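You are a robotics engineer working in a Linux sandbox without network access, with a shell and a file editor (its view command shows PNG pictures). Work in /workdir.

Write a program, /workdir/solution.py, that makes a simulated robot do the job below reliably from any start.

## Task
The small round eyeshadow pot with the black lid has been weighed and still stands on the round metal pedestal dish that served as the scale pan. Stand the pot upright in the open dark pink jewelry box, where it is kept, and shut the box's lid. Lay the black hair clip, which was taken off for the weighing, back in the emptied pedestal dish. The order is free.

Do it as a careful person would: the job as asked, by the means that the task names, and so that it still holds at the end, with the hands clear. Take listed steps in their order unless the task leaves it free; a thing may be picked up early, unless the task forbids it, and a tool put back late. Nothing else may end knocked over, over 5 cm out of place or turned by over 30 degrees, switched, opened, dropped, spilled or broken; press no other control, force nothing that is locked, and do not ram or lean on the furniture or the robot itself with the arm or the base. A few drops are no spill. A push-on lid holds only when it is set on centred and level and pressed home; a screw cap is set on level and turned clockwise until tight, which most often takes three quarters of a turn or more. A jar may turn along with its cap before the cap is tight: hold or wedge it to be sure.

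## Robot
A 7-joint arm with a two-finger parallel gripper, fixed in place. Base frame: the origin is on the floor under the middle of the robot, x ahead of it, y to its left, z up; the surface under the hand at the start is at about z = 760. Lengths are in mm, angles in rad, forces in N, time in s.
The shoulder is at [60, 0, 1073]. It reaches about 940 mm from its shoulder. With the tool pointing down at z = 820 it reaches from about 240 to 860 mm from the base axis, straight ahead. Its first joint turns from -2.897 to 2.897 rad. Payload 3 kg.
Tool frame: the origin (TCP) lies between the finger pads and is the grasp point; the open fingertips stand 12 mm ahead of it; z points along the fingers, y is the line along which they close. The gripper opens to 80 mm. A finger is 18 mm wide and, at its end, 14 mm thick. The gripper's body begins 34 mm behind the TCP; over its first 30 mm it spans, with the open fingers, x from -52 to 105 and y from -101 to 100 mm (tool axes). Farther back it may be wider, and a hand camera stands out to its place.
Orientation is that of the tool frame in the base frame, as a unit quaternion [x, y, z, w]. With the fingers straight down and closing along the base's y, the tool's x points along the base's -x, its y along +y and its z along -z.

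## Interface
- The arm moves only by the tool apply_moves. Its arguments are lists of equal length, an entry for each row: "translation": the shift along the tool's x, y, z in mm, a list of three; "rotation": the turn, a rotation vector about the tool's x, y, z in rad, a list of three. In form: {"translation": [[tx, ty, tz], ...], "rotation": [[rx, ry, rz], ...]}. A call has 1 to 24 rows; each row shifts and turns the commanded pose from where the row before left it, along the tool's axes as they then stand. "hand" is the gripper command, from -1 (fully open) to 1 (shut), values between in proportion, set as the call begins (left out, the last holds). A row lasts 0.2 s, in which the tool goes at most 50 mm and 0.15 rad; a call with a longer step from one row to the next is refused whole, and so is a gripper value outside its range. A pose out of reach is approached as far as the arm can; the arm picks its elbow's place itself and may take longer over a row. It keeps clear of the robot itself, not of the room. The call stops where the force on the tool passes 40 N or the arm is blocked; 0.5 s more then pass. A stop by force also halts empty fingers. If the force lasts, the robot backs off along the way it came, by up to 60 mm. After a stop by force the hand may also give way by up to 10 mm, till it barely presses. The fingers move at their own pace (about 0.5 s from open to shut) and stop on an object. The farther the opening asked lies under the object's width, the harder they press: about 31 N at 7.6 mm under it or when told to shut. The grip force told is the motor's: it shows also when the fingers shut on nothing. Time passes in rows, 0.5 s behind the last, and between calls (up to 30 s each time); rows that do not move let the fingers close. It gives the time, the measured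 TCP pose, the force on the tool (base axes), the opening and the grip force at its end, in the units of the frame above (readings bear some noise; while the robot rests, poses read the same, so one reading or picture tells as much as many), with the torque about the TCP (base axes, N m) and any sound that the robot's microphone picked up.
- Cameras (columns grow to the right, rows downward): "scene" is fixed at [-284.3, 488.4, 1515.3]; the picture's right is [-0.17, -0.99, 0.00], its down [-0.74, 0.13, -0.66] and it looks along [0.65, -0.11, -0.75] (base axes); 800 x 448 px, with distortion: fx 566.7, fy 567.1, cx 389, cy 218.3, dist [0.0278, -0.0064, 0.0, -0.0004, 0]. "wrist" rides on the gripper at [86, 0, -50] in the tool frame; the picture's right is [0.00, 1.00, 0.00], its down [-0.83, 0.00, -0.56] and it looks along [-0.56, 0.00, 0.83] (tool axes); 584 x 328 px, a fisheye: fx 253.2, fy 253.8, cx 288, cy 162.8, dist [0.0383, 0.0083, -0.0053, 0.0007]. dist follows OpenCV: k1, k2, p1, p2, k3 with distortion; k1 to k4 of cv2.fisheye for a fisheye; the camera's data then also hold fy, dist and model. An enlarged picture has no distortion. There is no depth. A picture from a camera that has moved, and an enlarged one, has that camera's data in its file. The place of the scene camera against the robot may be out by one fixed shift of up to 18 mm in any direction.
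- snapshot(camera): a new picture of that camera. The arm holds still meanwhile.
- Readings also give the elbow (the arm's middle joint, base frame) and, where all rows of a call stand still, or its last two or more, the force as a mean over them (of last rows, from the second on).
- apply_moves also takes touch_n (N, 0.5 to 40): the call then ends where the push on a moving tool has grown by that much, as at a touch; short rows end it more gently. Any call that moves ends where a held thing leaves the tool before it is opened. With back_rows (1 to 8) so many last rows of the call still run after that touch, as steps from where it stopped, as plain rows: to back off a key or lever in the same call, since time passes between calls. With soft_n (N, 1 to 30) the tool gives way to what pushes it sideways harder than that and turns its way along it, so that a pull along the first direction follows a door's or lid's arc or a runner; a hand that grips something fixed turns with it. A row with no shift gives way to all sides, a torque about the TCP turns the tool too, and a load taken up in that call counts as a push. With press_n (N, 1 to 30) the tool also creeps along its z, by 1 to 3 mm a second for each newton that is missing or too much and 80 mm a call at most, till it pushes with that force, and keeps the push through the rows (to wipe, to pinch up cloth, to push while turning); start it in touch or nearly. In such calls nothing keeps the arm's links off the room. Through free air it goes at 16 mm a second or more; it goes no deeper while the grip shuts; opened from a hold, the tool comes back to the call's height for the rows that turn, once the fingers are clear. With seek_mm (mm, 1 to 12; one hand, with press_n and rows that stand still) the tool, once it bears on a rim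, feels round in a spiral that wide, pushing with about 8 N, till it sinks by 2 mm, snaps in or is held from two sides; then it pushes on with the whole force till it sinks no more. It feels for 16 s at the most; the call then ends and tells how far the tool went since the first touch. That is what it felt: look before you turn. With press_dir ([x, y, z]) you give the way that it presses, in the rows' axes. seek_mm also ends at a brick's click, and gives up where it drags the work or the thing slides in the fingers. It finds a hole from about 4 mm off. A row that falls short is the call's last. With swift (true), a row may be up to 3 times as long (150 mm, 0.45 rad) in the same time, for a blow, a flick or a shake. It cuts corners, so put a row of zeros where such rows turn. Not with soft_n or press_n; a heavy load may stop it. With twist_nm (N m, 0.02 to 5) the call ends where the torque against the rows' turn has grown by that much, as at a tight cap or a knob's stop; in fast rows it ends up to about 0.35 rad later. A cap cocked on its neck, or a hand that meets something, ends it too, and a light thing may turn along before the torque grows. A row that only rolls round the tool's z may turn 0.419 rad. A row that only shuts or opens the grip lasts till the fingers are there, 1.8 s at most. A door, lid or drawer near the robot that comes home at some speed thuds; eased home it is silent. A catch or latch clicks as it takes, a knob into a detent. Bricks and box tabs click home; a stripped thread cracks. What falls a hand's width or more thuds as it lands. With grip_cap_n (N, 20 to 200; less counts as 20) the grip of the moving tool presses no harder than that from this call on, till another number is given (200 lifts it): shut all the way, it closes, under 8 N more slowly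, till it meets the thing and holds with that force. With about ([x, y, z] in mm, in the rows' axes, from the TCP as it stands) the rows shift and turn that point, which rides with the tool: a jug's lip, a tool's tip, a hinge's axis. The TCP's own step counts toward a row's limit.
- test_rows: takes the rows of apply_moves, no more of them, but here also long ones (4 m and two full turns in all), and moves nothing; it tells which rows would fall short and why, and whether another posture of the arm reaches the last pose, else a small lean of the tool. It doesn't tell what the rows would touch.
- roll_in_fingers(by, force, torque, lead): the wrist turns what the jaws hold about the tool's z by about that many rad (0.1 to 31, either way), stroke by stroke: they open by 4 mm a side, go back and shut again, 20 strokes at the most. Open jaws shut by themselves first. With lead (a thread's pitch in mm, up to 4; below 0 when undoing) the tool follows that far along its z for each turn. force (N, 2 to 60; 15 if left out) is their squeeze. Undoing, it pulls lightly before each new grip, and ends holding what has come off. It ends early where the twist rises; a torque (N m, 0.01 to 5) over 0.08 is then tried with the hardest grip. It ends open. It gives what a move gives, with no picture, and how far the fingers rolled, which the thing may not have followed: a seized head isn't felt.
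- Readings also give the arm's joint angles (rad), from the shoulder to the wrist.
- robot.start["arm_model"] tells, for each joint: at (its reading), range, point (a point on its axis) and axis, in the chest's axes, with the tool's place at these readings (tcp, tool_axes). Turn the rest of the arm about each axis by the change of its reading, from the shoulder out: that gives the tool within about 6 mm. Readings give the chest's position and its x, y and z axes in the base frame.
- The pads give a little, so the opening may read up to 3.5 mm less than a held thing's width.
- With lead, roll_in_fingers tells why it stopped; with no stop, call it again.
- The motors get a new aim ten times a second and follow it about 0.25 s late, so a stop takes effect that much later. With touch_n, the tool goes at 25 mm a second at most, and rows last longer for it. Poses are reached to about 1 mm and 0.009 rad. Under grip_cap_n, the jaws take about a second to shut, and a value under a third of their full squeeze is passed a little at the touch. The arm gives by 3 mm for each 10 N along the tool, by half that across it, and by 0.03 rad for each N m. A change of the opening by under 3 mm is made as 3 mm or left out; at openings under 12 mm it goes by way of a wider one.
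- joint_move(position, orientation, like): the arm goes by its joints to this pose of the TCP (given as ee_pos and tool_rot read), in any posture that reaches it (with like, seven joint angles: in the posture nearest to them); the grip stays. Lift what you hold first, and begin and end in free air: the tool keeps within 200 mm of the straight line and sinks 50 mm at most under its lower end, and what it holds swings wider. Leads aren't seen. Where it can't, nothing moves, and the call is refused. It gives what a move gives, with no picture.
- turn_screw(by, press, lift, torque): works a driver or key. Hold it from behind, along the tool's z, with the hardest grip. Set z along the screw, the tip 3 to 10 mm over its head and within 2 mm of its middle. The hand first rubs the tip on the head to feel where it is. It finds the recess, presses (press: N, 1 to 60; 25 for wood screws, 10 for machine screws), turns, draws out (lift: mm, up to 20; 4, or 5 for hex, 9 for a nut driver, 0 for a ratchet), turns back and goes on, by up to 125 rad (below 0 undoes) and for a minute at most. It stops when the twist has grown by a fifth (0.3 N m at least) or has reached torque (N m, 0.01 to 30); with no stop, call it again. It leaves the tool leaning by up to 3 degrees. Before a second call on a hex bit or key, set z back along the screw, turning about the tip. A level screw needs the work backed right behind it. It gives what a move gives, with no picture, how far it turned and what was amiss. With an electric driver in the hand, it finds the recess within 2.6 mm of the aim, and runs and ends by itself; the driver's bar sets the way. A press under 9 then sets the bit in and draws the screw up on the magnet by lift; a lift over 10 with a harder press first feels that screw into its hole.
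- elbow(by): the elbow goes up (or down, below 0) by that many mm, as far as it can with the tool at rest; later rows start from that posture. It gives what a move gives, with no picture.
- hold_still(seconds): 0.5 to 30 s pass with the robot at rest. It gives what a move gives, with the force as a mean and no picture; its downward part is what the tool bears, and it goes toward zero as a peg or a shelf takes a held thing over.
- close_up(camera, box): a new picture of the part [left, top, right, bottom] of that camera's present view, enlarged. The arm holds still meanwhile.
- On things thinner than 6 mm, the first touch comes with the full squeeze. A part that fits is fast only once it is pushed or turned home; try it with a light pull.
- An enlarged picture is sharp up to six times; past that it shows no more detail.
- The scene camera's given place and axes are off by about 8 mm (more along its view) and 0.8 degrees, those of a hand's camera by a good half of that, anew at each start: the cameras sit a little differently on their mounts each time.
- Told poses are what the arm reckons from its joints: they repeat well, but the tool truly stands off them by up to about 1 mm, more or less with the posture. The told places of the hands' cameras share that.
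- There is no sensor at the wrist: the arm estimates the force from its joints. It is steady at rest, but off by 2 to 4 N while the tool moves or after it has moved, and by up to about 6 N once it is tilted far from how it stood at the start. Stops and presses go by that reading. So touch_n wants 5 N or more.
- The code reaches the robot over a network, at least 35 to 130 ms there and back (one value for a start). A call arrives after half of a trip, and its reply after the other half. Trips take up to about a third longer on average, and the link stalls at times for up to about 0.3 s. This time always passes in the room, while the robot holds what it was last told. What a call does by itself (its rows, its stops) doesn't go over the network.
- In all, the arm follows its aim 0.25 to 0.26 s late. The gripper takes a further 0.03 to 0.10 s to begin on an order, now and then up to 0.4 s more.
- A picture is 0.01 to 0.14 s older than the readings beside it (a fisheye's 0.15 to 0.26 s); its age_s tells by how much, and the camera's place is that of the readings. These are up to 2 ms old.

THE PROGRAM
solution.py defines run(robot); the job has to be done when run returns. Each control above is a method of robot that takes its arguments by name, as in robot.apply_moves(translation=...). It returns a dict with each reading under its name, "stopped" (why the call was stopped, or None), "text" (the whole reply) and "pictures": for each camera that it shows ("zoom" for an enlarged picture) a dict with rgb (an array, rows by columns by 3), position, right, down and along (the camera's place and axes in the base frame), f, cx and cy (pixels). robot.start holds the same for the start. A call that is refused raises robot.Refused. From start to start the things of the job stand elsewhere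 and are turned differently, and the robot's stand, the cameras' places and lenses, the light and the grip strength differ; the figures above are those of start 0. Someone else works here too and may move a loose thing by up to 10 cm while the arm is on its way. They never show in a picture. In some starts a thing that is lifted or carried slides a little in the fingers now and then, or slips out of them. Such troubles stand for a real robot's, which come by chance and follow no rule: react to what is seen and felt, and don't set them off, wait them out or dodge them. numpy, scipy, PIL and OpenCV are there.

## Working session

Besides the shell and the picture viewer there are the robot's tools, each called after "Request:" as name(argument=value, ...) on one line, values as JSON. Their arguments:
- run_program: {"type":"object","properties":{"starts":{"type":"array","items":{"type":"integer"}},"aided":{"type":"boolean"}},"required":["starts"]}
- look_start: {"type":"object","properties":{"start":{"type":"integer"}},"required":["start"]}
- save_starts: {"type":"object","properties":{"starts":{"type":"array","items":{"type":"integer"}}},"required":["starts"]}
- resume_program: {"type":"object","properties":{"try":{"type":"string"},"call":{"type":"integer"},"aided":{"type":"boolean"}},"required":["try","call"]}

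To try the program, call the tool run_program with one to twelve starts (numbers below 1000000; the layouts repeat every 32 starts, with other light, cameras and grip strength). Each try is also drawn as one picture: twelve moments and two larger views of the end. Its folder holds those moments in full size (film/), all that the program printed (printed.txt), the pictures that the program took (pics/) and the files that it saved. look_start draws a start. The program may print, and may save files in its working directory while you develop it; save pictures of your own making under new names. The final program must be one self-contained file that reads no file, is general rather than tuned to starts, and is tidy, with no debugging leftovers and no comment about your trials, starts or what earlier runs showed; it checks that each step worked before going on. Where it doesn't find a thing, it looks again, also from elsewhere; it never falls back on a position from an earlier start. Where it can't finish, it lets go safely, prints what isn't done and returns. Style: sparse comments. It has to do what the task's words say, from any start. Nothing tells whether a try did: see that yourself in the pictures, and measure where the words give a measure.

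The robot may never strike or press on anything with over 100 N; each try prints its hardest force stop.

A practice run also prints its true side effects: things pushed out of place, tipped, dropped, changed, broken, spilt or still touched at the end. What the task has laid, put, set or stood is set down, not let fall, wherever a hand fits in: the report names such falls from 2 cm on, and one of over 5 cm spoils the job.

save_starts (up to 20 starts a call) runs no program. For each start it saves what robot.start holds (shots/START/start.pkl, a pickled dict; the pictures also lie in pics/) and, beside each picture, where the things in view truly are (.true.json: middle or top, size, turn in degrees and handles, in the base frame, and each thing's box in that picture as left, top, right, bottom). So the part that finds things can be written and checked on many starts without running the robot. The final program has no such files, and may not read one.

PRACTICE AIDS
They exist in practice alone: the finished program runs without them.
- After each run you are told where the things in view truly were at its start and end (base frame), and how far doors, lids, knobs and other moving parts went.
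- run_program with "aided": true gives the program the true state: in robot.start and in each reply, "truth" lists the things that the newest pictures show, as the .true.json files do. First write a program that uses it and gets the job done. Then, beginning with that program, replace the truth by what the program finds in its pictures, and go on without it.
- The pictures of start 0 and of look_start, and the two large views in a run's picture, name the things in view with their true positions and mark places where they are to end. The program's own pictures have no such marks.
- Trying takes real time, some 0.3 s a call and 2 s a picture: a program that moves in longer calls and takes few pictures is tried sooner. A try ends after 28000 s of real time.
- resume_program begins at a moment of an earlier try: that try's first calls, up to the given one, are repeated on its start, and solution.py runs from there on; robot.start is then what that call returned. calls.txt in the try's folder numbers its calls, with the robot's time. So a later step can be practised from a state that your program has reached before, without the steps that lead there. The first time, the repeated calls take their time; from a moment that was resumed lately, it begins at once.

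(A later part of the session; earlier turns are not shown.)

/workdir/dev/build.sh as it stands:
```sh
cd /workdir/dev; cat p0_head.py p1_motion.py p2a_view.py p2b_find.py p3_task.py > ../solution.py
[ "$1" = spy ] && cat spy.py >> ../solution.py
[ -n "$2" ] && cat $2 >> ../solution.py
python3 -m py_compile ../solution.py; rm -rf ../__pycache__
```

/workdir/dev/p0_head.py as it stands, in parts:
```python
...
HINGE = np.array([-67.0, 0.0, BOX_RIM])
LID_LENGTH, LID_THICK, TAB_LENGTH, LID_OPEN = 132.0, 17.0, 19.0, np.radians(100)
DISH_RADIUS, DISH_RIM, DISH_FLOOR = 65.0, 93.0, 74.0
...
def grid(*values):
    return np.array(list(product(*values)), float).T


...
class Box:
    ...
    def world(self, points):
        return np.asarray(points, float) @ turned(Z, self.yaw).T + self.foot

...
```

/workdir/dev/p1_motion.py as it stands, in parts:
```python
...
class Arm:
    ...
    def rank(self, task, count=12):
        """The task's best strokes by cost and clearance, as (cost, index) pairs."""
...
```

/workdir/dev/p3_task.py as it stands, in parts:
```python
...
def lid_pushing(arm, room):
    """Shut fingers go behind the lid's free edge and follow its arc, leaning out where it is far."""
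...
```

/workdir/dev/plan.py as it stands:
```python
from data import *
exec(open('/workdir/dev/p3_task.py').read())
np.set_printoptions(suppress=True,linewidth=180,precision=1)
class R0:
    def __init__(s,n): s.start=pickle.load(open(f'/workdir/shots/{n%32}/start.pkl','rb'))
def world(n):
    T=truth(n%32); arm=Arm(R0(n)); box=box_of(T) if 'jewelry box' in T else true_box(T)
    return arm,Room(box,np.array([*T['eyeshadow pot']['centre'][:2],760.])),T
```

View /workdir/dev/g.png

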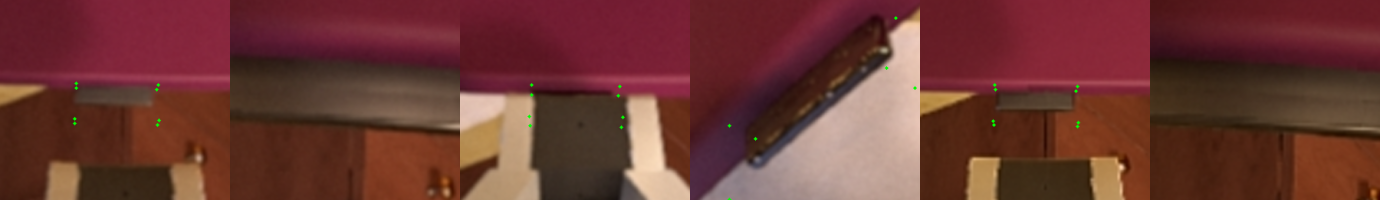

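```bash
cd /workdir/dev; sed -i 's/TAB_LENGTH, LID_OPEN = 132.0, 17.0, 19.0/TAB_LENGTH, LID_OPEN = 132.0, 17.0, 12.0/' p0_head.py; cat > t_lid.py <<'E'
from plan import *
def one(n):
    o=f'{n}'
    arm,room=world(n)[:2]; arm.gap=0
    t=lid_pushing(arm,room); b=arm.rank(t)
    yaw,lean,along,depth=grid(np.arange(0,360,20),[0,15,28,38,46],(0,-45,45,-75,75),(17,9))
    for c,i in b[:12:3]: o+=f' | c{c:.0f} lean{lean[i]:.0f} al{along[i]:.0f} d{depth[i]:.0f}'
    return o
from multiprocessing import Pool
with Pool(2) as p: print('\n'.join(p.map(one,(1,7,14,23,27,29,31))))
E
python3 t_lid.py
```

```text
1 | c8 lean15 al75 d17 | c10 lean15 al0 d9 | c11 lean15 al0 d9 | c11 lean15 al0 d9
7 | c11 lean28 al0 d9 | c14 lean28 al0 d9 | c16 lean28 al0 d9 | c16 lean38 al0 d9
14 | c7 lean15 al0 d9 | c8 lean15 al0 d9 | c8 lean15 al0 d9 | c9 lean15 al75 d17
23 | c7 lean15 al0 d9 | c8 lean15 al0 d9 | c8 lean15 al0 d9 | c9 lean15 al0 d9
27 | c16 lean38 al0 d9 | c21 lean38 al0 d9 | c23 lean38 al0 d9 | c26 lean46 al0 d9
29 | c6 lean0 al-75 d17 | c6 lean0 al-45 d17 | c6 lean0 al-75 d17 | c7 lean15 al-45 d17
31 | c8 lean15 al-75 d17 | c13 lean15 al-75 d17 | c13 lean15 al-75 d17 | c14 lean28 al-75 d9
```

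```bash
cd /workdir/dev; cp p3_task.py bak4_p3.py; cp p1_motion.py bak4_p1.py; bash build.sh spy
```

```text
(no output)
```

Request:
run_program(starts=[251,231,238,215,182,184,186,188])

```text
start 251: the program ran to its end; ended at 149 s after 80 calls; force stops 0; side effects: none; picture: runs/039_start251/film.png
truly, at the start (base frame, mm): eyeshadow pot middle [392.0, 449.0, 844.0], turned -45.0 degrees; case top [34.0, 759.0, 765.0], turned 8.0 degrees; jewelry box lid middle [21.0, 845.0, 910.0], turned to 100.0 degrees (shut 0.0, open 100.0); hair clip middle [375.0, 318.0, 764.0], turned -101.0 degrees; clip stand top [392.0, 449.0, 834.0], turned -45.0 degrees; eyeshadow pot lid middle [392.0, 449.0, 854.0], turned -45.0 degrees
truly, at the end (base frame, mm): jewelry box lid middle [34.0, 759.0, 854.0], turned to -0.0 degrees (shut 0.0, open 100.0); hair clip middle [395.0, 446.0, 838.0], turned -85.0 degrees; clip stand top [392.0, 449.0, 834.0], turned -45.0 degrees; black hair clip arm middle [395.0, 447.0, 840.0], turned to -0.0 degrees (shut 0.0, open 24.0); pedestal dish middle [392.0, 449.0, 807.0], turned -45.0 degrees; bangle middle [456.0, 697.0, 765.0], turned -45.0 degrees; mirror head middle [773.0, 610.0, 1088.0], turned to -0.0 degrees (shut 0.0, open 180.0); mirror light knob middle [730.0, 560.0, 790.0], turned to 0.0 degrees (shut 0.0, open 120.0)
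truly, parts that move: jewelry box lid turns from 0 (shut) to 100 (open) degrees: 100 at the start, -0 to 100 on the way, -0 at the end; black hair clip arm turns from 0 (shut) to 24 (open) degrees: -0 at the start, -0 to -0 on the way, -0 at the end; mirror light knob turns from 0 (shut) to 120 (open) degrees: 0 at the start, 0 to 0 on the way, 0 at the end; mirror head turns from 0 (shut) to 180 (open) degrees: -0 at the start, -0 to -0 on the way, -0 at the end

start 231: the program ran to its end; ended at 140 s after 72 calls; force stops 0; side effects: none; picture: runs/039_start231/film.png
truly, at the start (base frame, mm): eyeshadow pot middle [413.0, 421.0, 844.0], turned -45.0 degrees; case top [181.0, 723.0, 765.0], turned 7.0 degrees; jewelry box lid middle [170.0, 809.0, 910.0], turned to 100.0 degrees (shut 0.0, open 100.0); hair clip middle [385.0, 547.0, 764.0], turned -78.0 degrees; clip stand top [413.0, 421.0, 834.0], turned -45.0 degrees; eyeshadow pot lid middle [413.0, 421.0, 854.0], turned -45.0 degrees; pedestal dish middle [413.0, 421.0, 807.0], turned -45.0 degrees; black hair clip arm middle [385.0, 547.0, 766.0], turned to -0.0 degrees (shut 0.0, open 24.0)
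truly, at the end (base frame, mm): jewelry box lid middle [181.0, 722.0, 854.0], turned to -0.0 degrees (shut 0.0, open 100.0); hair clip middle [414.0, 424.0, 838.0], turned -108.0 degrees; clip stand top [413.0, 421.0, 834.0], turned -45.0 degrees; black hair clip arm middle [414.0, 424.0, 840.0], turned to -0.0 degrees (shut 0.0, open 24.0); pedestal dish middle [413.0, 421.0, 807.0], turned -45.0 degrees; mirror head middle [738.0, 575.0, 1088.0], turned to -0.0 degrees (shut 0.0, open 180.0); bangle middle [477.0, 668.0, 765.0], turned -45.0 degrees; mirror light knob middle [695.0, 524.0, 790.0], turned to 0.0 degrees (shut 0.0, open 120.0); paper tissue middle [731.0, 425.0, 762.0], its own corners [[644.0, 429.0, 762.0], [687.0, 347.0, 760.0], [820.0, 417.0, 760.0], [772.0, 504.0, 760.0]], 100% lying open; makeup mirror middle [738.0, 575.0, 929.0], turned -45.0 degrees; swatch card middle [724.0, 287.0, 760.0], turned -39.0 degrees
truly, parts that move: jewelry box lid turns from 0 (shut) to 100 (open) degrees: 100 at the start, -0 to 100 on the way, -0 at the end; black hair clip arm turns from 0 (shut) to 24 (open) degrees: -0 at the start, -0 to -0 on the way, -0 at the end; mirror head turns from 0 (shut) to 180 (open) degrees: -0 at the start, -0 to -0 on the way, -0 at the end; mirror light knob turns from 0 (shut) to 120 (open) degrees: 0 at the start, 0 to 0 on the way, 0 at the end; gold hair clip arm turns from 0 (shut) to 24 (open) degrees: -0 at the start, -0 to -0 on the way, -0 at the end

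start 238: the program ran to its end; ended at 185 s after 107 calls; force stops 0; side effects: none; picture: runs/039_start238/film.png
truly, at the start (base frame, mm): eyeshadow pot middle [385.0, 378.0, 844.0], turned -45.0 degrees; case top [179.0, 680.0, 765.0], turned -40.0 degrees; jewelry box lid middle [235.0, 747.0, 910.0], turned to 100.0 degrees (shut 0.0, open 100.0); hair clip middle [227.0, 513.0, 764.0], turned -88.0 degrees; clip stand top [385.0, 378.0, 834.0], turned -45.0 degrees; eyeshadow pot lid middle [385.0, 378.0, 854.0], turned -45.0 degrees; mirror head middle [703.0, 539.0, 1088.0], turned to -0.0 degrees (shut 0.0, open 180.0); pedestal dish middle [385.0, 378.0, 807.0], turned -45.0 degrees
truly, at the end (base frame, mm): jewelry box lid middle [179.0, 680.0, 854.0], turned to -0.0 degrees (shut 0.0, open 100.0); hair clip middle [383.0, 377.0, 838.0], turned -135.0 degrees; clip stand top [385.0, 378.0, 834.0], turned -45.0 degrees; black hair clip arm middle [383.0, 377.0, 840.0], turned to -0.0 degrees (shut 0.0, open 24.0); pedestal dish middle [385.0, 378.0, 807.0], turned -45.0 degrees; mirror head middle [703.0, 539.0, 1088.0], turned to -0.0 degrees (shut 0.0, open 180.0); bangle middle [449.0, 626.0, 765.0], turned -45.0 degrees; mirror light knob middle [660.0, 489.0, 790.0], turned to 0.0 degrees (shut 0.0, open 120.0); paper tissue middle [696.0, 389.0, 762.0], its own corners [[608.0, 394.0, 762.0], [652.0, 311.0, 760.0], [785.0, 381.0, 760.0], [737.0, 468.0, 760.0]], 100% lying open; makeup mirror middle [703.0, 539.0, 929.0], turned -45.0 degrees; swatch card middle [689.0, 251.0, 760.0], turned -39.0 degrees; jewelry box middle [177.0, 678.0, 802.0], turned -40.0 degrees
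truly, parts that move: jewelry box lid turns from 0 (shut) to 100 (open) degrees: 100 at the start, -0 to 100 on the way, -0 at the end; mirror head turns from 0 (shut) to 180 (open) degrees: -0 at the start, -0 to -0 on the way, -0 at the end; black hair clip arm turns from 0 (shut) to 24 (open) degrees: -0 at the start, -0 to -0 on the way, -0 at the end; mirror light knob turns from 0 (shut) to 120 (open) degrees: 0 at the start, 0 to 0 on the way, 0 at the end; gold hair clip arm turns from 0 (shut) to 24 (open) degrees: -0 at the start, -0 to -0 on the way, -0 at the end; palette lid turns from 0 (shut) to 135 (open) degrees: -0 at the start, -0 to -0 on the way, -0 at the end
lay_clip: the fingers did not get hold of the thing
lay_clip: the arm stopped on its way (stopped in row 3: the held thing left the tool; the commanded pose is now the measured one)

start 215: the program ran to its end; ended at 172 s after 95 calls; force stops 0; side effects: none; picture: runs/039_start215/film.png
truly, at the start (base frame, mm): eyeshadow pot middle [531.0, 374.0, 844.0], turned -45.0 degrees; case top [389.0, 612.0, 765.0], turned -55.0 degrees; jewelry box lid middle [461.0, 661.0, 910.0], turned to 100.0 degrees (shut 0.0, open 100.0); hair clip middle [289.0, 387.0, 764.0], turned 17.0 degrees; clip stand top [531.0, 374.0, 834.0], turned -45.0 degrees; eyeshadow pot lid middle [531.0, 374.0, 854.0], turned -45.0 degrees; pedestal dish middle [531.0, 374.0, 807.0], turned -45.0 degrees; black hair clip arm middle [289.0, 387.0, 766.0], turned to -0.0 degrees (shut 0.0, open 24.0)
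truly, at the end (base frame, mm): jewelry box lid middle [389.0, 612.0, 854.0], turned to -0.0 degrees (shut 0.0, open 100.0); hair clip middle [530.0, 375.0, 838.0], turned 0.0 degrees; clip stand top [531.0, 374.0, 834.0], turned -45.0 degrees; black hair clip arm middle [530.0, 375.0, 840.0], turned to -0.0 degrees (shut 0.0, open 24.0); pedestal dish middle [531.0, 374.0, 807.0], turned -45.0 degrees; mirror head middle [809.0, 575.0, 1088.0], turned to -0.0 degrees (shut 0.0, open 180.0); jewelry box middle [387.0, 610.0, 802.0], turned -55.0 degrees; bangle middle [594.0, 622.0, 765.0], turned -45.0 degrees; mirror light knob middle [766.0, 524.0, 790.0], turned to 0.0 degrees (shut 0.0, open 120.0); paper tissue middle [802.0, 425.0, 762.0], its own corners [[715.0, 429.0, 762.0], [758.0, 347.0, 760.0], [891.0, 417.0, 760.0], [843.0, 504.0, 760.0]], 100% lying open; swatch card middle [795.0, 287.0, 760.0], turned -39.0 degrees; makeup mirror middle [809.0, 575.0, 929.0], turned -45.0 degrees
truly, parts that move: jewelry box lid turns from 0 (shut) to 100 (open) degrees: 100 at the start, -0 to 100 on the way, -0 at the end; black hair clip arm turns from 0 (shut) to 24 (open) degrees: -0 at the start, -0 to -0 on the way, -0 at the end; mirror head turns from 0 (shut) to 180 (open) degrees: -0 at the start, -0 to -0 on the way, -0 at the end; mirror light knob turns from 0 (shut) to 120 (open) degrees: 0 at the start, 0 to 0 on the way, 0 at the end; gold hair clip arm turns from 0 (shut) to 24 (open) degrees: -0 at the start, -0 to -0 on the way, -0 at the end; palette lid turns from 0 (shut) to 135 (open) degrees: -0 at the start, -0 to -0 on the way, -0 at the end
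lay_clip: the fingers did not get hold of the thing

start 182: the program ran to its end; ended at 255 s after 139 calls; force stops 0; side effects: none; picture: runs/039_start182/film.png
truly, at the start (base frame, mm): eyeshadow pot middle [547.0, 40.0, 844.0], turned -90.0 degrees; case top [496.0, 539.0, 765.0], turned -94.0 degrees; jewelry box lid middle [582.0, 533.0, 910.0], turned to 100.0 degrees (shut 0.0, open 100.0); hair clip middle [437.0, 389.0, 764.0], turned -101.0 degrees; clip stand top [547.0, 40.0, 834.0], turned -90.0 degrees
truly, at the end (base frame, mm): jewelry box lid middle [496.0, 539.0, 854.0], turned to -0.0 degrees (shut 0.0, open 100.0); hair clip middle [547.0, 40.0, 838.0], turned -160.0 degrees; clip stand top [547.0, 40.0, 834.0], turned -90.0 degrees; black hair clip arm middle [547.0, 40.0, 840.0], turned to -0.0 degrees (shut 0.0, open 24.0); pedestal dish middle [547.0, 40.0, 807.0], turned -90.0 degrees; bangle middle [767.0, 170.0, 765.0], turned -90.0 degrees; mirror head middle [928.0, -116.0, 1088.0], turned to -0.0 degrees (shut 0.0, open 180.0); mirror light knob middle [862.0, -121.0, 790.0], turned to 0.0 degrees (shut 0.0, open 120.0)
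truly, parts that move: jewelry box lid turns from 0 (shut) to 100 (open) degrees: 100 at the start, -0 to 100 on the way, -0 at the end; black hair clip arm turns from 0 (shut) to 24 (open) degrees: -0 at the start, -0 to -0 on the way, -0 at the end; mirror head turns from 0 (shut) to 180 (open) degrees: -0 at the start, -0 to -0 on the way, -0 at the end; mirror light knob turns from 0 (shut) to 120 (open) degrees: 0 at the start, 0 to 0 on the way, 0 at the end
stow_pot: the thing slipped out of the fingers
stow_pot: the arm stopped on its way (stopped in row 4: the held thing left the tool; the commanded pose is now the measured one)
lay_clip: the fingers did not get hold of the thing
lay_clip: the arm stopped on its way (stopped in row 14: the held thing left the tool; the commanded pose is now the measured one)

start 184: the program ran to its end; ended at 132 s after 72 calls; force stops 0; side effects: none; picture: runs/039_start184/film.png
truly, at the start (base frame, mm): eyeshadow pot middle [630.0, -10.0, 844.0], turned -90.0 degrees; case top [611.0, 288.0, 765.0], turned -73.0 degrees; jewelry box lid middle [694.0, 313.0, 910.0], turned to 100.0 degrees (shut 0.0, open 100.0); hair clip middle [450.0, 43.0, 764.0], turned -2.0 degrees; clip stand top [630.0, -10.0, 834.0], turned -90.0 degrees; jewelry box middle [608.0, 287.0, 802.0], turned -73.0 degrees; eyeshadow pot lid middle [630.0, -10.0, 854.0], turned -90.0 degrees
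truly, at the end (base frame, mm): jewelry box lid middle [611.0, 288.0, 854.0], turned to -0.0 degrees (shut 0.0, open 100.0); hair clip middle [629.0, -10.0, 838.0], turned -2.0 degrees; clip stand top [630.0, -10.0, 834.0], turned -90.0 degrees; black hair clip arm middle [629.0, -10.0, 840.0], turned to -0.0 degrees (shut 0.0, open 24.0); pedestal dish middle [630.0, -10.0, 807.0], turned -90.0 degrees; mirror head middle [928.0, -166.0, 1088.0], turned to -0.0 degrees (shut 0.0, open 180.0); bangle middle [850.0, 120.0, 765.0], turned -90.0 degrees; mirror light knob middle [862.0, -171.0, 790.0], turned to 0.0 degrees (shut 0.0, open 120.0); jewelry box middle [608.0, 287.0, 802.0], turned -73.0 degrees; makeup mirror middle [928.0, -166.0, 929.0], turned -90.0 degrees; paper tissue middle [817.0, -267.0, 762.0], its own corners [[759.0, -202.0, 762.0], [731.0, -291.0, 760.0], [874.0, -336.0, 760.0], [902.0, -240.0, 760.0]], 100% lying open
truly, parts that move: jewelry box lid turns from 0 (shut) to 100 (open) degrees: 100 at the start, -0 to 100 on the way, -0 at the end; black hair clip arm turns from 0 (shut) to 24 (open) degrees: -0 at the start, -0 to -0 on the way, -0 at the end; mirror head turns from 0 (shut) to 180 (open) degrees: -0 at the start, -0 to -0 on the way, -0 at the end; mirror light knob turns from 0 (shut) to 120 (open) degrees: 0 at the start, 0 to 0 on the way, 0 at the end; gold hair clip arm turns from 0 (shut) to 24 (open) degrees: -0 at the start, -0 to -0 on the way, -0 at the end; silver hair clip arm turns from 0 (shut) to 24 (open) degrees: -0 at the start, -0 to -0 on the way, -0 at the end

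start 186: the program ran to its end; ended at 149 s after 74 calls; force stops 0; side effects: none; picture: runs/039_start186/film.png
truly, at the start (base frame, mm): eyeshadow pot middle [590.0, -42.0, 844.0], turned -90.0 degrees; case top [596.0, 421.0, 765.0], turned 104.0 degrees; jewelry box lid middle [512.0, 401.0, 910.0], turned to 100.0 degrees (shut 0.0, open 100.0); hair clip middle [492.0, 277.0, 764.0], turned 30.0 degrees; clip stand top [590.0, -42.0, 834.0], turned -90.0 degrees
truly, at the end (base frame, mm): jewelry box lid middle [596.0, 421.0, 854.0], turned to -0.0 degrees (shut 0.0, open 100.0); hair clip middle [591.0, -44.0, 838.0], turned 89.0 degrees; clip stand top [590.0, -42.0, 834.0], turned -90.0 degrees; black hair clip arm middle [591.0, -44.0, 840.0], turned to -0.0 degrees (shut 0.0, open 24.0); pedestal dish middle [590.0, -42.0, 807.0], turned -90.0 degrees; bangle middle [810.0, 88.0, 765.0], turned -90.0 degrees; mirror light knob middle [862.0, -121.0, 790.0], turned to 0.0 degrees (shut 0.0, open 120.0); paper tissue middle [817.0, -217.0, 762.0], its own corners [[759.0, -152.0, 762.0], [731.0, -241.0, 760.0], [874.0, -286.0, 760.0], [902.0, -190.0, 760.0]], 100% lying open; swatch card middle [715.0, -310.0, 760.0], turned -84.0 degrees; makeup mirror middle [928.0, -116.0, 929.0], turned -90.0 degrees
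truly, parts that move: jewelry box lid turns from 0 (shut) to 100 (open) degrees: 100 at the start, -0 to 100 on the way, -0 at the end; black hair clip arm turns from 0 (shut) to 24 (open) degrees: -0 at the start, -0 to -0 on the way, -0 at the end; mirror light knob turns from 0 (shut) to 120 (open) degrees: 0 at the start, 0 to 0 on the way, 0 at the end

start 188: the program ran to its end; ended at 140 s after 75 calls; force stops 1, the hardest at 40 N; side effects: none; picture: runs/039_start188/film.png
truly, at the start (base frame, mm): eyeshadow pot middle [458.0, 376.0, 844.0], turned -45.0 degrees; case top [200.0, 654.0, 765.0], turned -99.0 degrees; jewelry box lid middle [286.0, 640.0, 910.0], turned to 100.0 degrees (shut 0.0, open 100.0); hair clip middle [270.0, 450.0, 764.0], turned 64.0 degrees; clip stand top [458.0, 376.0, 834.0], turned -45.0 degrees; eyeshadow pot lid middle [458.0, 376.0, 854.0], turned -45.0 degrees; black hair clip arm middle [270.0, 450.0, 766.0], turned to -0.0 degrees (shut 0.0, open 24.0); jewelry box middle [197.0, 655.0, 802.0], turned -99.0 degrees; pedestal dish middle [458.0, 376.0, 807.0], turned -45.0 degrees
truly, at the end (base frame, mm): jewelry box lid middle [200.0, 654.0, 854.0], turned to -0.0 degrees (shut 0.0, open 100.0); hair clip middle [456.0, 374.0, 838.0], turned 49.0 degrees; clip stand top [458.0, 376.0, 834.0], turned -45.0 degrees; black hair clip arm middle [456.0, 374.0, 840.0], turned to -0.0 degrees (shut 0.0, open 24.0); pedestal dish middle [458.0, 376.0, 807.0], turned -45.0 degrees; mirror head middle [774.0, 539.0, 1088.0], turned to -0.0 degrees (shut 0.0, open 180.0); bangle middle [522.0, 624.0, 765.0], turned -45.0 degrees; mirror light knob middle [730.0, 489.0, 790.0],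 turned to 0.0 degrees (shut 0.0, open 120.0); paper tissue middle [766.0, 389.0, 762.0], its own corners [[679.0, 394.0, 762.0], [723.0, 311.0, 760.0], [856.0, 381.0, 760.0], [808.0, 468.0, 760.0]], 100% lying open; makeup mirror middle [774.0, 539.0, 929.0], turned -45.0 degrees; swatch card middle [760.0, 251.0, 760.0], turned -39.0 degrees
truly, parts that move: jewelry box lid turns from 0 (shut) to 100 (open) degrees: 100 at the start, -0 to 100 on the way, -0 at the end; black hair clip arm turns from 0 (shut) to 24 (open) degrees: -0 at the start, -0 to -0 on the way, -0 at the end; mirror head turns from 0 (shut) to 180 (open) degrees: -0 at the start, -0 to -0 on the way, -0 at the end; mirror light knob turns from 0 (shut) to 120 (open) degrees: 0 at the start, 0 to 0 on the way, 0 at the end; gold hair clip arm turns from 0 (shut) to 24 (open) degrees: -0 at the start, -0 to -0 on the way, -0 at the end; palette lid turns from 0 (shut) to 135 (open) degrees: -0 at the start, -0 to -0 on the way, -0 at the end
```

```bash
cd /workdir; grep -B6 -A6 'passed its limit' runs/039_start188/log.txt | cut -c1-260; wc -l dev/p*.py; cat dev/build.sh
```

```text
call 49 stopped in row 4: the force on the tool changed by as much as was asked; the commanded pose now lies on the ro
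[49 t97] lower short 4.8 at [154.6 662.1 878.8] [-9.4 -0.4 -0.1] gap 0.0 f [0.3, -1.0, 3.8]
call 53 heard: click
[55 t104] shut_lid True
[59 t109] see_clip [271.2 450.6 763.5] 63
[62 t114] see_clip [271.8 450.5 763.5] 63
call 64 stopped in row 5: the force on the tool passed its limit at 40 N (the readings are from after the stop); the c
[64 t121] lower short 0.5 at [272.2 450.7 772.5] [63.9 -0.2  0. ] gap 35.9 f [0.4, -1.9, 1.4]
[66 t123] close_on 9.8 z 773.5
[69 t129] see_dish [457.6 375.2] 49
call 71 stopped in row 7: the force on the tool changed by as much as was asked; the commanded pose now lies on the ro
[71 t134] lower short 0.7 at [457.4 374.9 848.2] [48.5  0.  -0. ] gap 7.0 f [0.4, -0.6, -0.2]
[73 t137] lay_clip False
  206 dev/p0_head.py
  309 dev/p1_motion.py
   54 dev/p2_truth.py
   83 dev/p2a_view.py
  350 dev/p2b_find.py
  615 dev/p3_task.py
    8 dev/plan.py
    9 dev/potsheet.py
 1634 total
cd /workdir/dev; cat p0_head.py p1_motion.py p2a_view.py p2b_find.py p3_task.py > ../solution.py
[ "$1" = spy ] && cat spy.py >> ../solution.py
[ -n "$2" ] && cat $2 >> ../solution.py
python3 -m py_compile ../solution.py; rm -rf ../__pycache__
```

```bash
cd /workdir/dev; cat potsheet.py; python3 potsheet.py 039; ls -la g.png
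```

```text
from data import *
import re
ims=[]
for r in sorted(glob.glob('/workdir/runs/'+sys.argv[1]+'_start*')):
    L=open(r+'/log.txt').read(); k=int(re.search(r'\[(\d+) t\d+\] stow_pot True',L)[1])
    f=[x for x in sorted(glob.glob(r+'/w*.pkl')) if int(x[-7:-4])<=k]
    for x in f[-2:-1]:
        d=pickle.load(open(x,'rb')); im=np.ascontiguousarray(d['pics'][0]['rgb']).astype(np.uint8); cv2.putText(im,r.split('start')[1],(5,50),0,2,(0,255,0),3); ims.append(im)
sheet(ims,5,h=200)
-rw-r--r-- 1 agent agent 365483 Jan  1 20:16 g.png
```

View /workdir/dev/g.png

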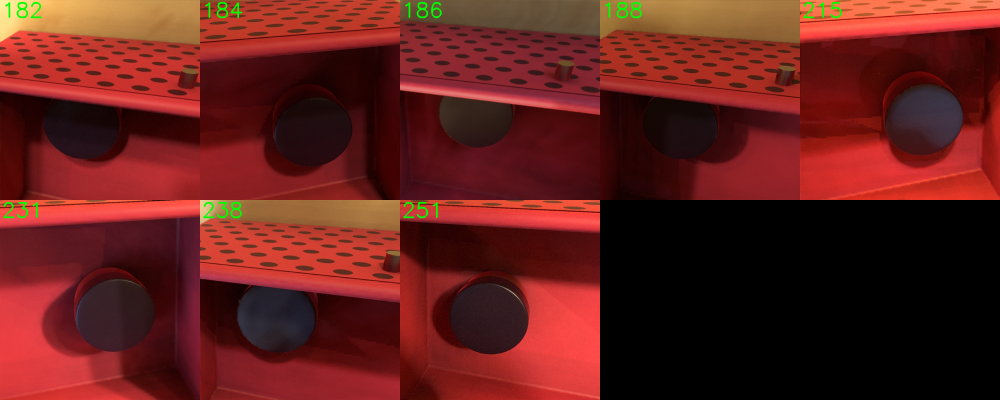

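```bash
cd /workdir/dev; cat p0_head.py p1_motion.py
```

```text
"""Put the eyeshadow pot in the jewelry box, shut the lid, lay the hair clip in the dish."""
from contextlib import suppress
from dataclasses import dataclass, replace
from itertools import chain, product

import cv2
import numpy as np
from scipy import ndimage, optimize
from scipy.spatial.transform import Rotation

# Sizes in mm; heights are above the table.
TABLE = 760.0
BOX_HALF = np.array([65.0, 95.0])
BOX_WALL, BOX_RIM = 5.0, 85.0
HINGE = np.array([-67.0, 0.0, BOX_RIM])
LID_LENGTH, LID_THICK, TAB_LENGTH, LID_OPEN = 132.0, 17.0, 12.0, np.radians(100)
DISH_RADIUS, DISH_RIM, DISH_FLOOR = 65.0, 93.0, 74.0
POT_RADIUS, POT_HEIGHT = 22.5, 25.0
CLIP_LENGTH, CLIP_WIDTH, CLIP_HEIGHT = 52.0, 11.0, 7.0
TIP = 12.0
NEAR, FAR = 320.0, 880.0
MAST, MAST_RADIUS = np.array([-155.0, 168.0]), 25.0

X, Y, Z = np.eye(3)
DOWN = np.diag([-1.0, 1.0, -1.0])


class Trouble(Exception):
    """A step did not work out."""


# ---------------------------------------------------------------- geometry

def rotation(vector):
    vector = np.asarray(vector, float)
    return Rotation.from_rotvec(vector.reshape(-1, 3)).as_matrix().reshape(vector.shape + (3,))


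def turned(axis, angle):
    return rotation(np.multiply.outer(angle, axis))


def wrap(angle):
    return (angle + np.pi) % (2 * np.pi) - np.pi


def length(vector):
    return np.sqrt(np.einsum('...i,...i', vector, vector))


def heading(angle):
    return np.stack([np.cos(angle), np.sin(angle), np.zeros_like(angle)], -1)


def circle(radius, count):
    return radius * heading(np.arange(count) * 2 * np.pi / count)


def grid(*values):
    return np.array(list(product(*values)), float).T


def hand_axes(yaw, pitch=0.0, roll=0.0):
    """Fingers down at this yaw, then rolled about the hand's x and pitched about its y."""
    return turned(Z, yaw) @ DOWN @ turned(X, roll) @ turned(Y, pitch)


def make_pose(position, axes):
    """A pose is (x, y, z, yaw, lean about x, lean about y), which interpolates well."""
    lean = np.cross(-Z, axes[..., 2])
    size = length(lean)[..., None]
    lean = lean * np.arctan2(size, -axes[..., 2, 2, None]) / np.maximum(size, 1e-9)
    level = rotation(-lean) @ axes @ DOWN
    yaw = np.arctan2(level[..., 1, 0], level[..., 0, 0])[..., None]
    shape = np.broadcast_shapes(np.shape(position)[:-1], yaw.shape[:-1])
    return np.concatenate([np.broadcast_to(part, shape + part.shape[-1:])
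                           for part in (np.asarray(position, float), yaw, lean[..., :2])], -1)


def pose_axes(pose):
    lean = np.concatenate([pose[..., 4:], np.zeros_like(pose[..., :1])], -1)
    return rotation(lean) @ turned(Z, pose[..., 3]) @ DOWN


def shifted(pose, shift):
    pose = np.array(pose)
    pose[..., :3] += shift
    return pose


def between(start, end, steps):
    """Poses from just after start up to end, along the last axis but one."""
    part = np.arange(1, steps + 1)[:, None] / steps
    return start[..., None, :] + part * (end - start)[..., None, :]


def camera_axes(picture):
    return np.column_stack([picture[name] for name in ('right', 'down', 'along')])


def on_table(point):
    return np.array([point[0], point[1], TABLE])


def in_reach(points):
    return (length(points[..., :2]) > NEAR) & (length(points[..., :2]) < FAR)


def block_distance(points, low, high):
    low, high = np.asarray(low, float), np.asarray(high, float)
    over = np.abs(points - (low + high) / 2) - (high - low) / 2
    return length(np.maximum(over, 0)) + np.minimum(over.max(-1), 0)


@dataclass
class Box:
    """The box's own x points out of its front, its y along the hinge."""
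    foot: np.ndarray
    yaw: float
    lid: float = LID_OPEN

    def local(self, points):
        return (points - self.foot) @ turned(Z, self.yaw)

    def world(self, points):
        return np.asarray(points, float) @ turned(Z, self.yaw).T + self.foot

    def on_lid(self, points):
        """From the lid's axes (out from the hinge, along it, through the lid) to the base frame."""
        return self.world(np.asarray(points, float) @ turned(Y, -self.lid).T + HINGE)

    def corners(self):
        rim = grid((-BOX_HALF[0], BOX_HALF[0]), (-BOX_HALF[1], BOX_HALF[1]), [BOX_RIM + 2]).T
        return np.vstack([self.world(rim), self.on_lid(grid([LID_LENGTH + 2], (-90, 90), (0, LID_THICK)).T)])

    def covers(self, point):
        return (np.abs(self.local(point)[:2]) < BOX_HALF).all()

    def body_distance(self, points):
        p, inner = self.local(points), BOX_HALF - BOX_WALL
        solid = block_distance(p, [*-BOX_HALF, 0], [*BOX_HALF, BOX_RIM])
        return np.maximum(solid, -block_distance(p, [*-inner, BOX_WALL], [*inner, 1000]))

    def lid_distance(self, points):
        p = (self.local(points) - HINGE) @ turned(Y, -self.lid)
        slab = block_distance(p, [0, -BOX_HALF[1], 0], [LID_LENGTH, BOX_HALF[1], LID_THICK])
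        return np.minimum(slab, block_distance(p, [LID_LENGTH, -21, 6], [LID_LENGTH + TAB_LENGTH, 21, 13]))


@dataclass
class Pot:
    centre: np.ndarray
    up: np.ndarray

    @property
    def level(self):
        return abs(self.up[2]) > 0.98

    @property
    def upright(self):
        return self.up[2] > 0.98

    def ring(self, radius, count):
        """Points round the pot's axis, from its middle."""
        across = Y if self.level else np.cross(Z, self.up)
        first = np.cross(self.up, across) / length(np.cross(self.up, across))
        return circle(radius, count) @ np.array([first, np.cross(self.up, first), self.up])

    def top(self):
        return self.centre + POT_HEIGHT / 2 * Z + circle(POT_RADIUS, 6)

    def balls(self):
        return np.array([(*(self.centre + point + side * (POT_HEIGHT / 2 - 2) * self.up), 3)
                         for point in self.ring(POT_RADIUS - 2, 16) for side in (-1, 1)])


def stance(up):
    """The tilt of a pot with this axis, and its middle's height over its lowest point."""
    tilt = np.arccos(np.clip(up[..., 2], -1, 1))
    return tilt, POT_RADIUS * np.sin(tilt) + POT_HEIGHT / 2 * np.abs(np.cos(tilt))


@dataclass
class Clip:
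    centre: np.ndarray
    yaw: float

    def outline(self):
        return self.centre + grid((-32, 0, 32), (-9, 9), [2]).T @ turned(Z, self.yaw).T

    def balls(self):
        return np.array([(*(self.centre + step * heading(self.yaw)), 7) for step in range(-24, 25, 8)])


def dish_ring(foot):
    return foot + (DISH_RIM + 2) * Z + circle(DISH_RADIUS + 2, 8)


def dish_distance(foot, points):
    p = points - foot
    p = np.stack([length(p[..., :2]), p[..., 2]], -1)
    bowl = block_distance(p, [-DISH_RADIUS - 1, 55], [DISH_RADIUS + 1, DISH_RIM])
    hollow = np.minimum(p[..., 1] - DISH_FLOOR, (p[..., 1] - DISH_FLOOR + 45 - p[..., 0]) / 1.42)
    return np.minimum(np.maximum(bowl, hollow), block_distance(p, [-42, 0], [42, 55]))


# ---------------------------------------------------------------- the arm's shape and motion

def outline(x, y, z, radius=3.0, spacing=8.0):
    """Small balls just inside a rectangle that spans these x and y ranges."""
    xs, ys = (np.linspace(a + radius, b - radius, 2 + int((b - a - 2 * radius) / spacing))
              for a, b in (x, y))
    return [(u, v, z, radius) for u, v in product(xs, ys)
            if u in (xs[0], xs[-1]) or v in (ys[0], ys[-1])]


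def finger_balls(gap):
    balls = []
    for z, inner, outer in ((9, 0, 14), (3, 0, 14), (-3, 0, 15), (-12, 8, 20), (-21, 12, 26), (-30, 12, 26)):
        balls += outline((-10, 10), (gap / 2 + inner, gap / 2 + outer), z)
    return np.vstack([balls, np.multiply(balls, [1, -1, 1, 1])])


def palm_balls():
    balls = []
    for z, x, y in ((-37, 20, 99), (-45, 23, 102), (-55, 25, 102), (-67, 27, 102),
                    (-80, 30, 104), (-94, 32, 106), (-108, 32, 106)):
        balls += outline((-x, x), (-y, y), z, spacing=8 if z > -60 else 14)
    for z in (-48, -62, -78, -96):
        balls += outline((-53, -28), (-15, 15), z)
    balls += [(x, 0, -93 + (x - 30) * 0.42, 8) for x in range(30, 80, 8)]
    balls += [(92, y, -65, 19) for y in (-5, 5)]
    balls += [(0, 0, z, 47) for z in (-125, -150, -175, -205, -245)]
    balls += [(0, -50, -132, 32), (0, -78, -128, 26), (0, 60, -122, 12), (0, 85, -120, 14)]
    return np.array(balls, float)


PALM = palm_balls()
# Along the forearm, along the wrist's axis, radius.
FOREARM = np.array([(0, 0, 46), (0, 40, 47), (0, 80, 47), (-45, 88, 40), (-90, 85, 40), (-135, 70, 44),
                    (-175, 40, 56), (-215, 0, 60), (-270, 0, 60), (-330, 0, 65)], float)
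NO_LOAD = np.zeros((0, 4))
HOME = np.array([0.8, -0.35, 0.0, 2.28, 0.0, 1.21, 0.0])


def hand_balls(gap):
    return np.vstack([PALM, finger_balls(gap)])


def hand_clearance(distance, poses, balls):
    points = poses[..., None, :3] + balls[:, :3] @ np.swapaxes(pose_axes(poses), -1, -2)
    return (distance(points) - balls[:, 3]).min(-1)


def least_change(jacobian, miss):
    normal = jacobian.transpose(0, 2, 1) @ jacobian + 2e-5 * np.eye(6)
    change = (jacobian @ np.linalg.solve(normal, miss[..., None]))[..., 0]
    return change / np.maximum(np.abs(change).max(-1, keepdims=True) / 0.5, 1)


def twist(joints):
    """How far the upper arm and the forearm are turned about their own axes."""
    return np.maximum(np.abs(joints[..., [2, 4]]) - (0.4, 1.3), 0).sum(-1)


def strain(joints):
    """How far the arm is overstretched, folded up or twisted."""
    return 3 * np.abs(joints[..., 3] - np.clip(joints[..., 3], 1.0, 2.65)) + twist(joints)


class Kinematics:
    def __init__(self, start):
        model, chest = start['arm_model'], np.array(start['chest position'])
        self.home, self.range = np.array(model['at']), np.array(model['range'])
        self.points = np.array(model['point']) + chest
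        self.axes = np.array(model['axis']) / length(np.array(model['axis']))[:, None]
        self.tcp = np.array(start['ee_pos'], float)
        self.tool = Rotation.from_quat(start['tool_rot']).as_matrix()

    def forward(self, joints):
        turns = rotation((joints - self.home)[..., None] * self.axes)
        frame, place, points, axes = np.eye(3), self.points[0], [], []
        for i, link in enumerate(np.diff([*self.points, self.tcp], axis=0)):
            frame = frame @ turns[..., i, :, :]
            points.append(np.broadcast_to(place, joints.shape[:-1] + (3,)))
            axes.append(frame @ self.axes[i])
            place = place + frame @ link
        return np.stack(points, -2), np.stack(axes, -2), place, frame @ self.tool

    def follow(self, joints, paths):
        """Joint angles along each path (paths by steps by pose) and whether the arm can follow it."""
        joints, goals = np.tile(joints, (len(paths), 1)), pose_axes(paths)
        able, track = np.ones(len(paths), bool), []
        for step in range(paths.shape[1]):
            for _ in range(7):
                points, axes, tcp, tool = self.forward(joints)
                turn = Rotation.from_matrix(goals[:, step] @ tool.transpose(0, 2, 1)).as_rotvec()
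                miss = np.hstack([(paths[:, step, :3] - tcp) / 1000, turn])
                if (length(miss[able]) < 0.001).all():
                    break
                jac = np.concatenate([np.cross(axes, tcp[:, None] - points) / 1000, axes], -1)
                change = least_change(jac, miss)
                last = np.clip(joints[:, 6] + change[:, 6], *self.range[6]) - joints[:, 6]
                at_end = np.abs(last - change[:, 6]) > 1e-9
                if at_end.any():
                    # With the last joint at its end, the elbow swings round instead.
                    rest = least_change(jac[:, :6], miss - jac[:, 6] * last[:, None])
                    change[at_end] = np.column_stack([rest, last])[at_end]
                joints = joints + change
                joints[:, 3] = np.maximum(joints[:, 3], 0.55)
            able &= length(miss) < 0.003
            track.append(joints)
        track = np.stack(track, 1)
        low, high = self.range[:, 0] + 0.06, self.range[:, 1] - 0.06
        low[[2, 3, 6]], high[[2, 6]] = (-1.1, 0.62, -np.inf), (1.1, np.inf)
        low, high = np.minimum(low, track[:, :1]), np.maximum(high, track[:, :1])
        return track, able & ((track >= low) & (track <= high)).all((1, 2))

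    def clearance(self, distance, joints):
        points, axes, _, _ = self.forward(joints)
        centres = points[..., 4:5, :] + FOREARM[:, :2] @ axes[..., 4:6, :]
        return (distance(centres) - FOREARM[:, 2]).min(-1)

    def bearing(self, pose):
        return np.arctan2(pose[..., 1] - self.points[0, 1], pose[..., 0] - self.points[0, 0])


class Arm:
    def __init__(self, robot):
        self.robot, self.model = robot, Kinematics(robot.start)
        self.note(robot.start)
        self.load, self.goal, self.shunned = NO_LOAD, self.pose, []
        picture = robot.start['pictures']['wrist']
        self.lens = (picture['position'] - self.position) @ self.axes
        self.lens_axes = self.axes.T @ camera_axes(picture)

    def note(self, reply, aim=None):
        self.reply, self.joints, self.gap = reply, np.array(reply['joint angles']), reply['finger_gap']
        self.position = np.array(reply['ee_pos'], float)
        self.axes = Rotation.from_quat(reply['tool_rot']).as_matrix()
        self.pose = make_pose(self.position, self.axes)
        if aim is not None:
            off = Rotation.from_matrix(self.axes.T @ pose_axes(aim)).magnitude()
            if length(aim[:3] - self.position) < 1.2 and off < 0.01:
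                self.pose = aim
        return reply

    def move(self, poses, step=26.0, **options):
        """Goes through the poses; returns the last reply, whose 'arrived' tells if it got there."""
        poses = np.array(poses, float).reshape(-1, 6)
        poses[:, 3] -= 2 * np.pi * np.round((poses[0, 3] - self.pose[3]) / (2 * np.pi))
        path = [self.pose]
        for pose in poses:
            change = pose - path[-1]
            steps = max(length(change[:3]) / step, length(change[3:]) / 0.13)
            if steps > 1e-6:
                path.extend(between(path[-1], pose, int(steps) + 1))
        path = np.array(path + path[-1:])
        axes = pose_axes(path)
        shifts = np.einsum('nij,ni->nj', axes[:-1], np.diff(path[:, :3], axis=0))
        turns = Rotation.from_matrix(axes[:-1].transpose(0, 2, 1) @ axes[1:]).as_rotvec()
        for first in range(0, len(shifts), 24):
            rows = slice(first, first + 24)
            reply = self.robot.apply_moves(translation=shifts[rows].tolist(),
                                           rotation=turns[rows].tolist(), **options)
            arrived = not reply['stopped'] and 'out of reach' not in reply['text']
            self.note(reply, path[1:][rows][-1] if arrived else None)
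            if not arrived:
                break
        return {**reply, 'arrived': arrived}

    def set_gap(self, gap):
        still = [[0.0, 0.0, 0.0]] * 3
        self.note(self.robot.apply_moves(translation=still, rotation=still, hand=1 - gap / 40), self.pose)
        return self.gap

    def swing_to(self, joints):
        _, _, place, axes = self.model.forward(joints)
        try:
            self.note(self.robot.joint_move(position=place.tolist(), like=joints.tolist(),
                                            orientation=Rotation.from_matrix(axes).as_quat().tolist()))
        except self.robot.Refused:
            return False
        return not self.reply['stopped']

    def go_home(self):
        """Takes a relaxed posture; an arm behind the stand's mast straightens up to get past it."""
        if not self.swing_to(HOME) and self.model.bearing(self.pose) > 1.6:
            way = np.array([self.joints, self.joints, HOME, HOME])
            way[:2, 0] += 0.5
            way[1:3, 3] = 0.7
            for joints in way:
                if not self.swing_to(joints):
                    break

    def unwound(self, strokes):
        """Gives each stroke the whole turns that keep the last joint inside its range."""
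        first = strokes[:, 0]
        swing = wrap(self.model.bearing(first) - self.model.bearing(self.pose))
        last = self.joints[6] + swing - (first[:, 3] - self.pose[3])
        strokes = strokes.copy()
        turns = np.round((last - self.model.range[6].mean()) / (2 * np.pi))
        strokes[..., 3] += 2 * np.pi * turns[:, None]
        return strokes

    def route(self, room, stroke, margin, slack):
        """The lowest short way to the stroke's first pose that the arm can go, or None."""
        goal, balls = stroke[0], np.vstack([PALM, finger_balls(self.gap), self.load])
        middle = (self.pose + goal) / 2
        ways = [np.vstack([self.pose, between(self.pose, goal, 4)])]
        costs = [0.0]
        for height, side in product((120, 160, 210, 270, 320), [0 * X, *circle(130, 8), *circle(260, 8)]):
            way = np.array([self.pose, self.pose, shifted(middle, side), goal, goal])
            way[1:4, 2] = np.maximum(way[1:4, 2], TABLE + height)
            ways.append(way)
            costs.append(length(np.diff(way[:, :3], axis=0)).sum() + 3 * height * (len(self.load) > 0))
        ways = np.array(ways)[np.argsort(costs)]
        ends = hand_clearance(room, np.array([self.pose, goal]), balls)
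        for some in np.array_split(ways, [1, 8, 24, 48]):
            paths = np.concatenate([between(some[:, i], some[:, i + 1], steps)
                                    for i, steps in enumerate((6, 14, 14, 6))], 1)
            away = length(paths[:, :, None, :3] - [self.pose[:3], goal[:3]])
            need = np.minimum(margin, (ends - 1.5 + 0.04 * away).min(-1))
            whole = np.concatenate([paths, np.broadcast_to(stroke, (len(some),) + stroke.shape)], 1)
            track, able = self.model.follow(self.joints, whole)
            forearm = self.model.clearance(room, track[:, :paths.shape[1]])
            able &= forearm.min(1) > min(2.0, self.model.clearance(room, self.joints) - 1)
            able &= strain(track).max(1) < strain(track[:, [0, paths.shape[1], -1]]).max(1) + slack
            for i in np.flatnonzero(able):
                if (hand_clearance(room, paths[i], balls) > need[i]).all():
                    return some[i]
        return None

    def unseen(self, room, poses, points):
        """The share of the points that the hand's camera would not see from each pose."""
        axes = pose_axes(poses)
        eye = (poses[:, :3] + axes @ self.lens)[:, None]
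        x, y, z = np.moveaxis((points - eye) @ axes @ self.lens_axes, -1, 0)
        framed = (np.abs(np.arctan2(y, z) + 0.18) < 0.4) & (np.abs(np.arctan2(x, np.hypot(y, z))) < 0.75)
        open_air = [room(eye + part * (points - eye)) > 0 for part in np.linspace(0.05, 0.9, 24)]
        return 1 - (framed & np.all(open_air, 0)).mean(1)

    def rank(self, task, count=12):
        """The task's best strokes by cost and clearance, as (cost, index) pairs."""
        strokes, costs = self.unwound(task.strokes), task.costs
        for pose in self.shunned:
            off = strokes[:, 0] - pose
            costs = costs + 4 * ((length(off[:, :3]) < 40) & (np.abs(wrap(off[:, 3])) < 0.6))
        best, order = [], np.argsort(costs, kind='stable')
        rooms = task.rooms * (strokes.shape[1] // len(task.rooms))
        for first in range(0, len(order), 300):
            some = order[first:first + 300]
            if len(best) >= count and costs[some[0]] > best[count - 1][0]:
                break
            clear = np.full(len(some), np.inf)
            for step in reversed(range(len(rooms))):
                clear = np.minimum(clear, hand_clearance(rooms[step], strokes[some, step], task.balls))
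                some, clear = some[clear > task.least], clear[clear > task.least]
                if not len(some):
                    break
            else:
                paths = np.concatenate([between(self.pose, strokes[some, 0], 6), strokes[some, 1:]], 1)
                track, able = self.model.follow(self.joints, paths)
                track = track[:, 5:]
                forearm = np.min([self.model.clearance(room, track[:, step])
                                  for step, room in enumerate(rooms)], 0)
                total = (costs[some] + 10 * np.maximum(1 - clear / task.want, 0)
                         + 10 * np.maximum(1 - forearm / 20, 0) + 10 * strain(track).max(1))
                if task.watch is not None:
                    total += 25 * self.unseen(rooms[0], strokes[some, 0], task.watch)
                able &= forearm > 3
                best = sorted(best + list(zip(total[able], some[able])))
        return best[:count]

    def approach(self, room, task):
        """Travels to the start of the task's best stroke and returns its index."""
        for limits, (_, index) in product(((18, 0.2), (4, 2.0)), self.rank(task)):
            way = self.route(room, self.unwound(task.strokes[index][None])[0], *limits)
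            if way is not None:
                self.goal, reply = way[-1], self.move(way)
                if not reply['arrived']:
                    raise Trouble(f'the arm stopped on its way ({reply["stopped"] or "out of reach"})')
                return index
        raise Trouble('there is no clear way for the hand')


@dataclass
class Task:
    """Ways to do a step: strokes (ways by poses), their costs, and the clearance that they need."""
    strokes: np.ndarray
    costs: np.ndarray
    rooms: list
    balls: np.ndarray
    least: float
    want: float
    watch: np.ndarray = None


@dataclass
class Room:
    """Distance from points to what the hand must not hit."""
    box: Box = None
    dish: np.ndarray = None
    floor: float = TABLE

    def __call__(self, points):
        distance = np.minimum(points[..., 2] - self.floor, length(points[..., :2] - MAST) - MAST_RADIUS)
        if self.box is not None:
            distance = np.minimum(distance, self.box.body_distance(points))
            distance = np.minimum(distance, self.box.lid_distance(points))
        if self.dish is not None:
            distance = np.minimum(distance, dish_distance(self.dish, points))
        return distance
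```

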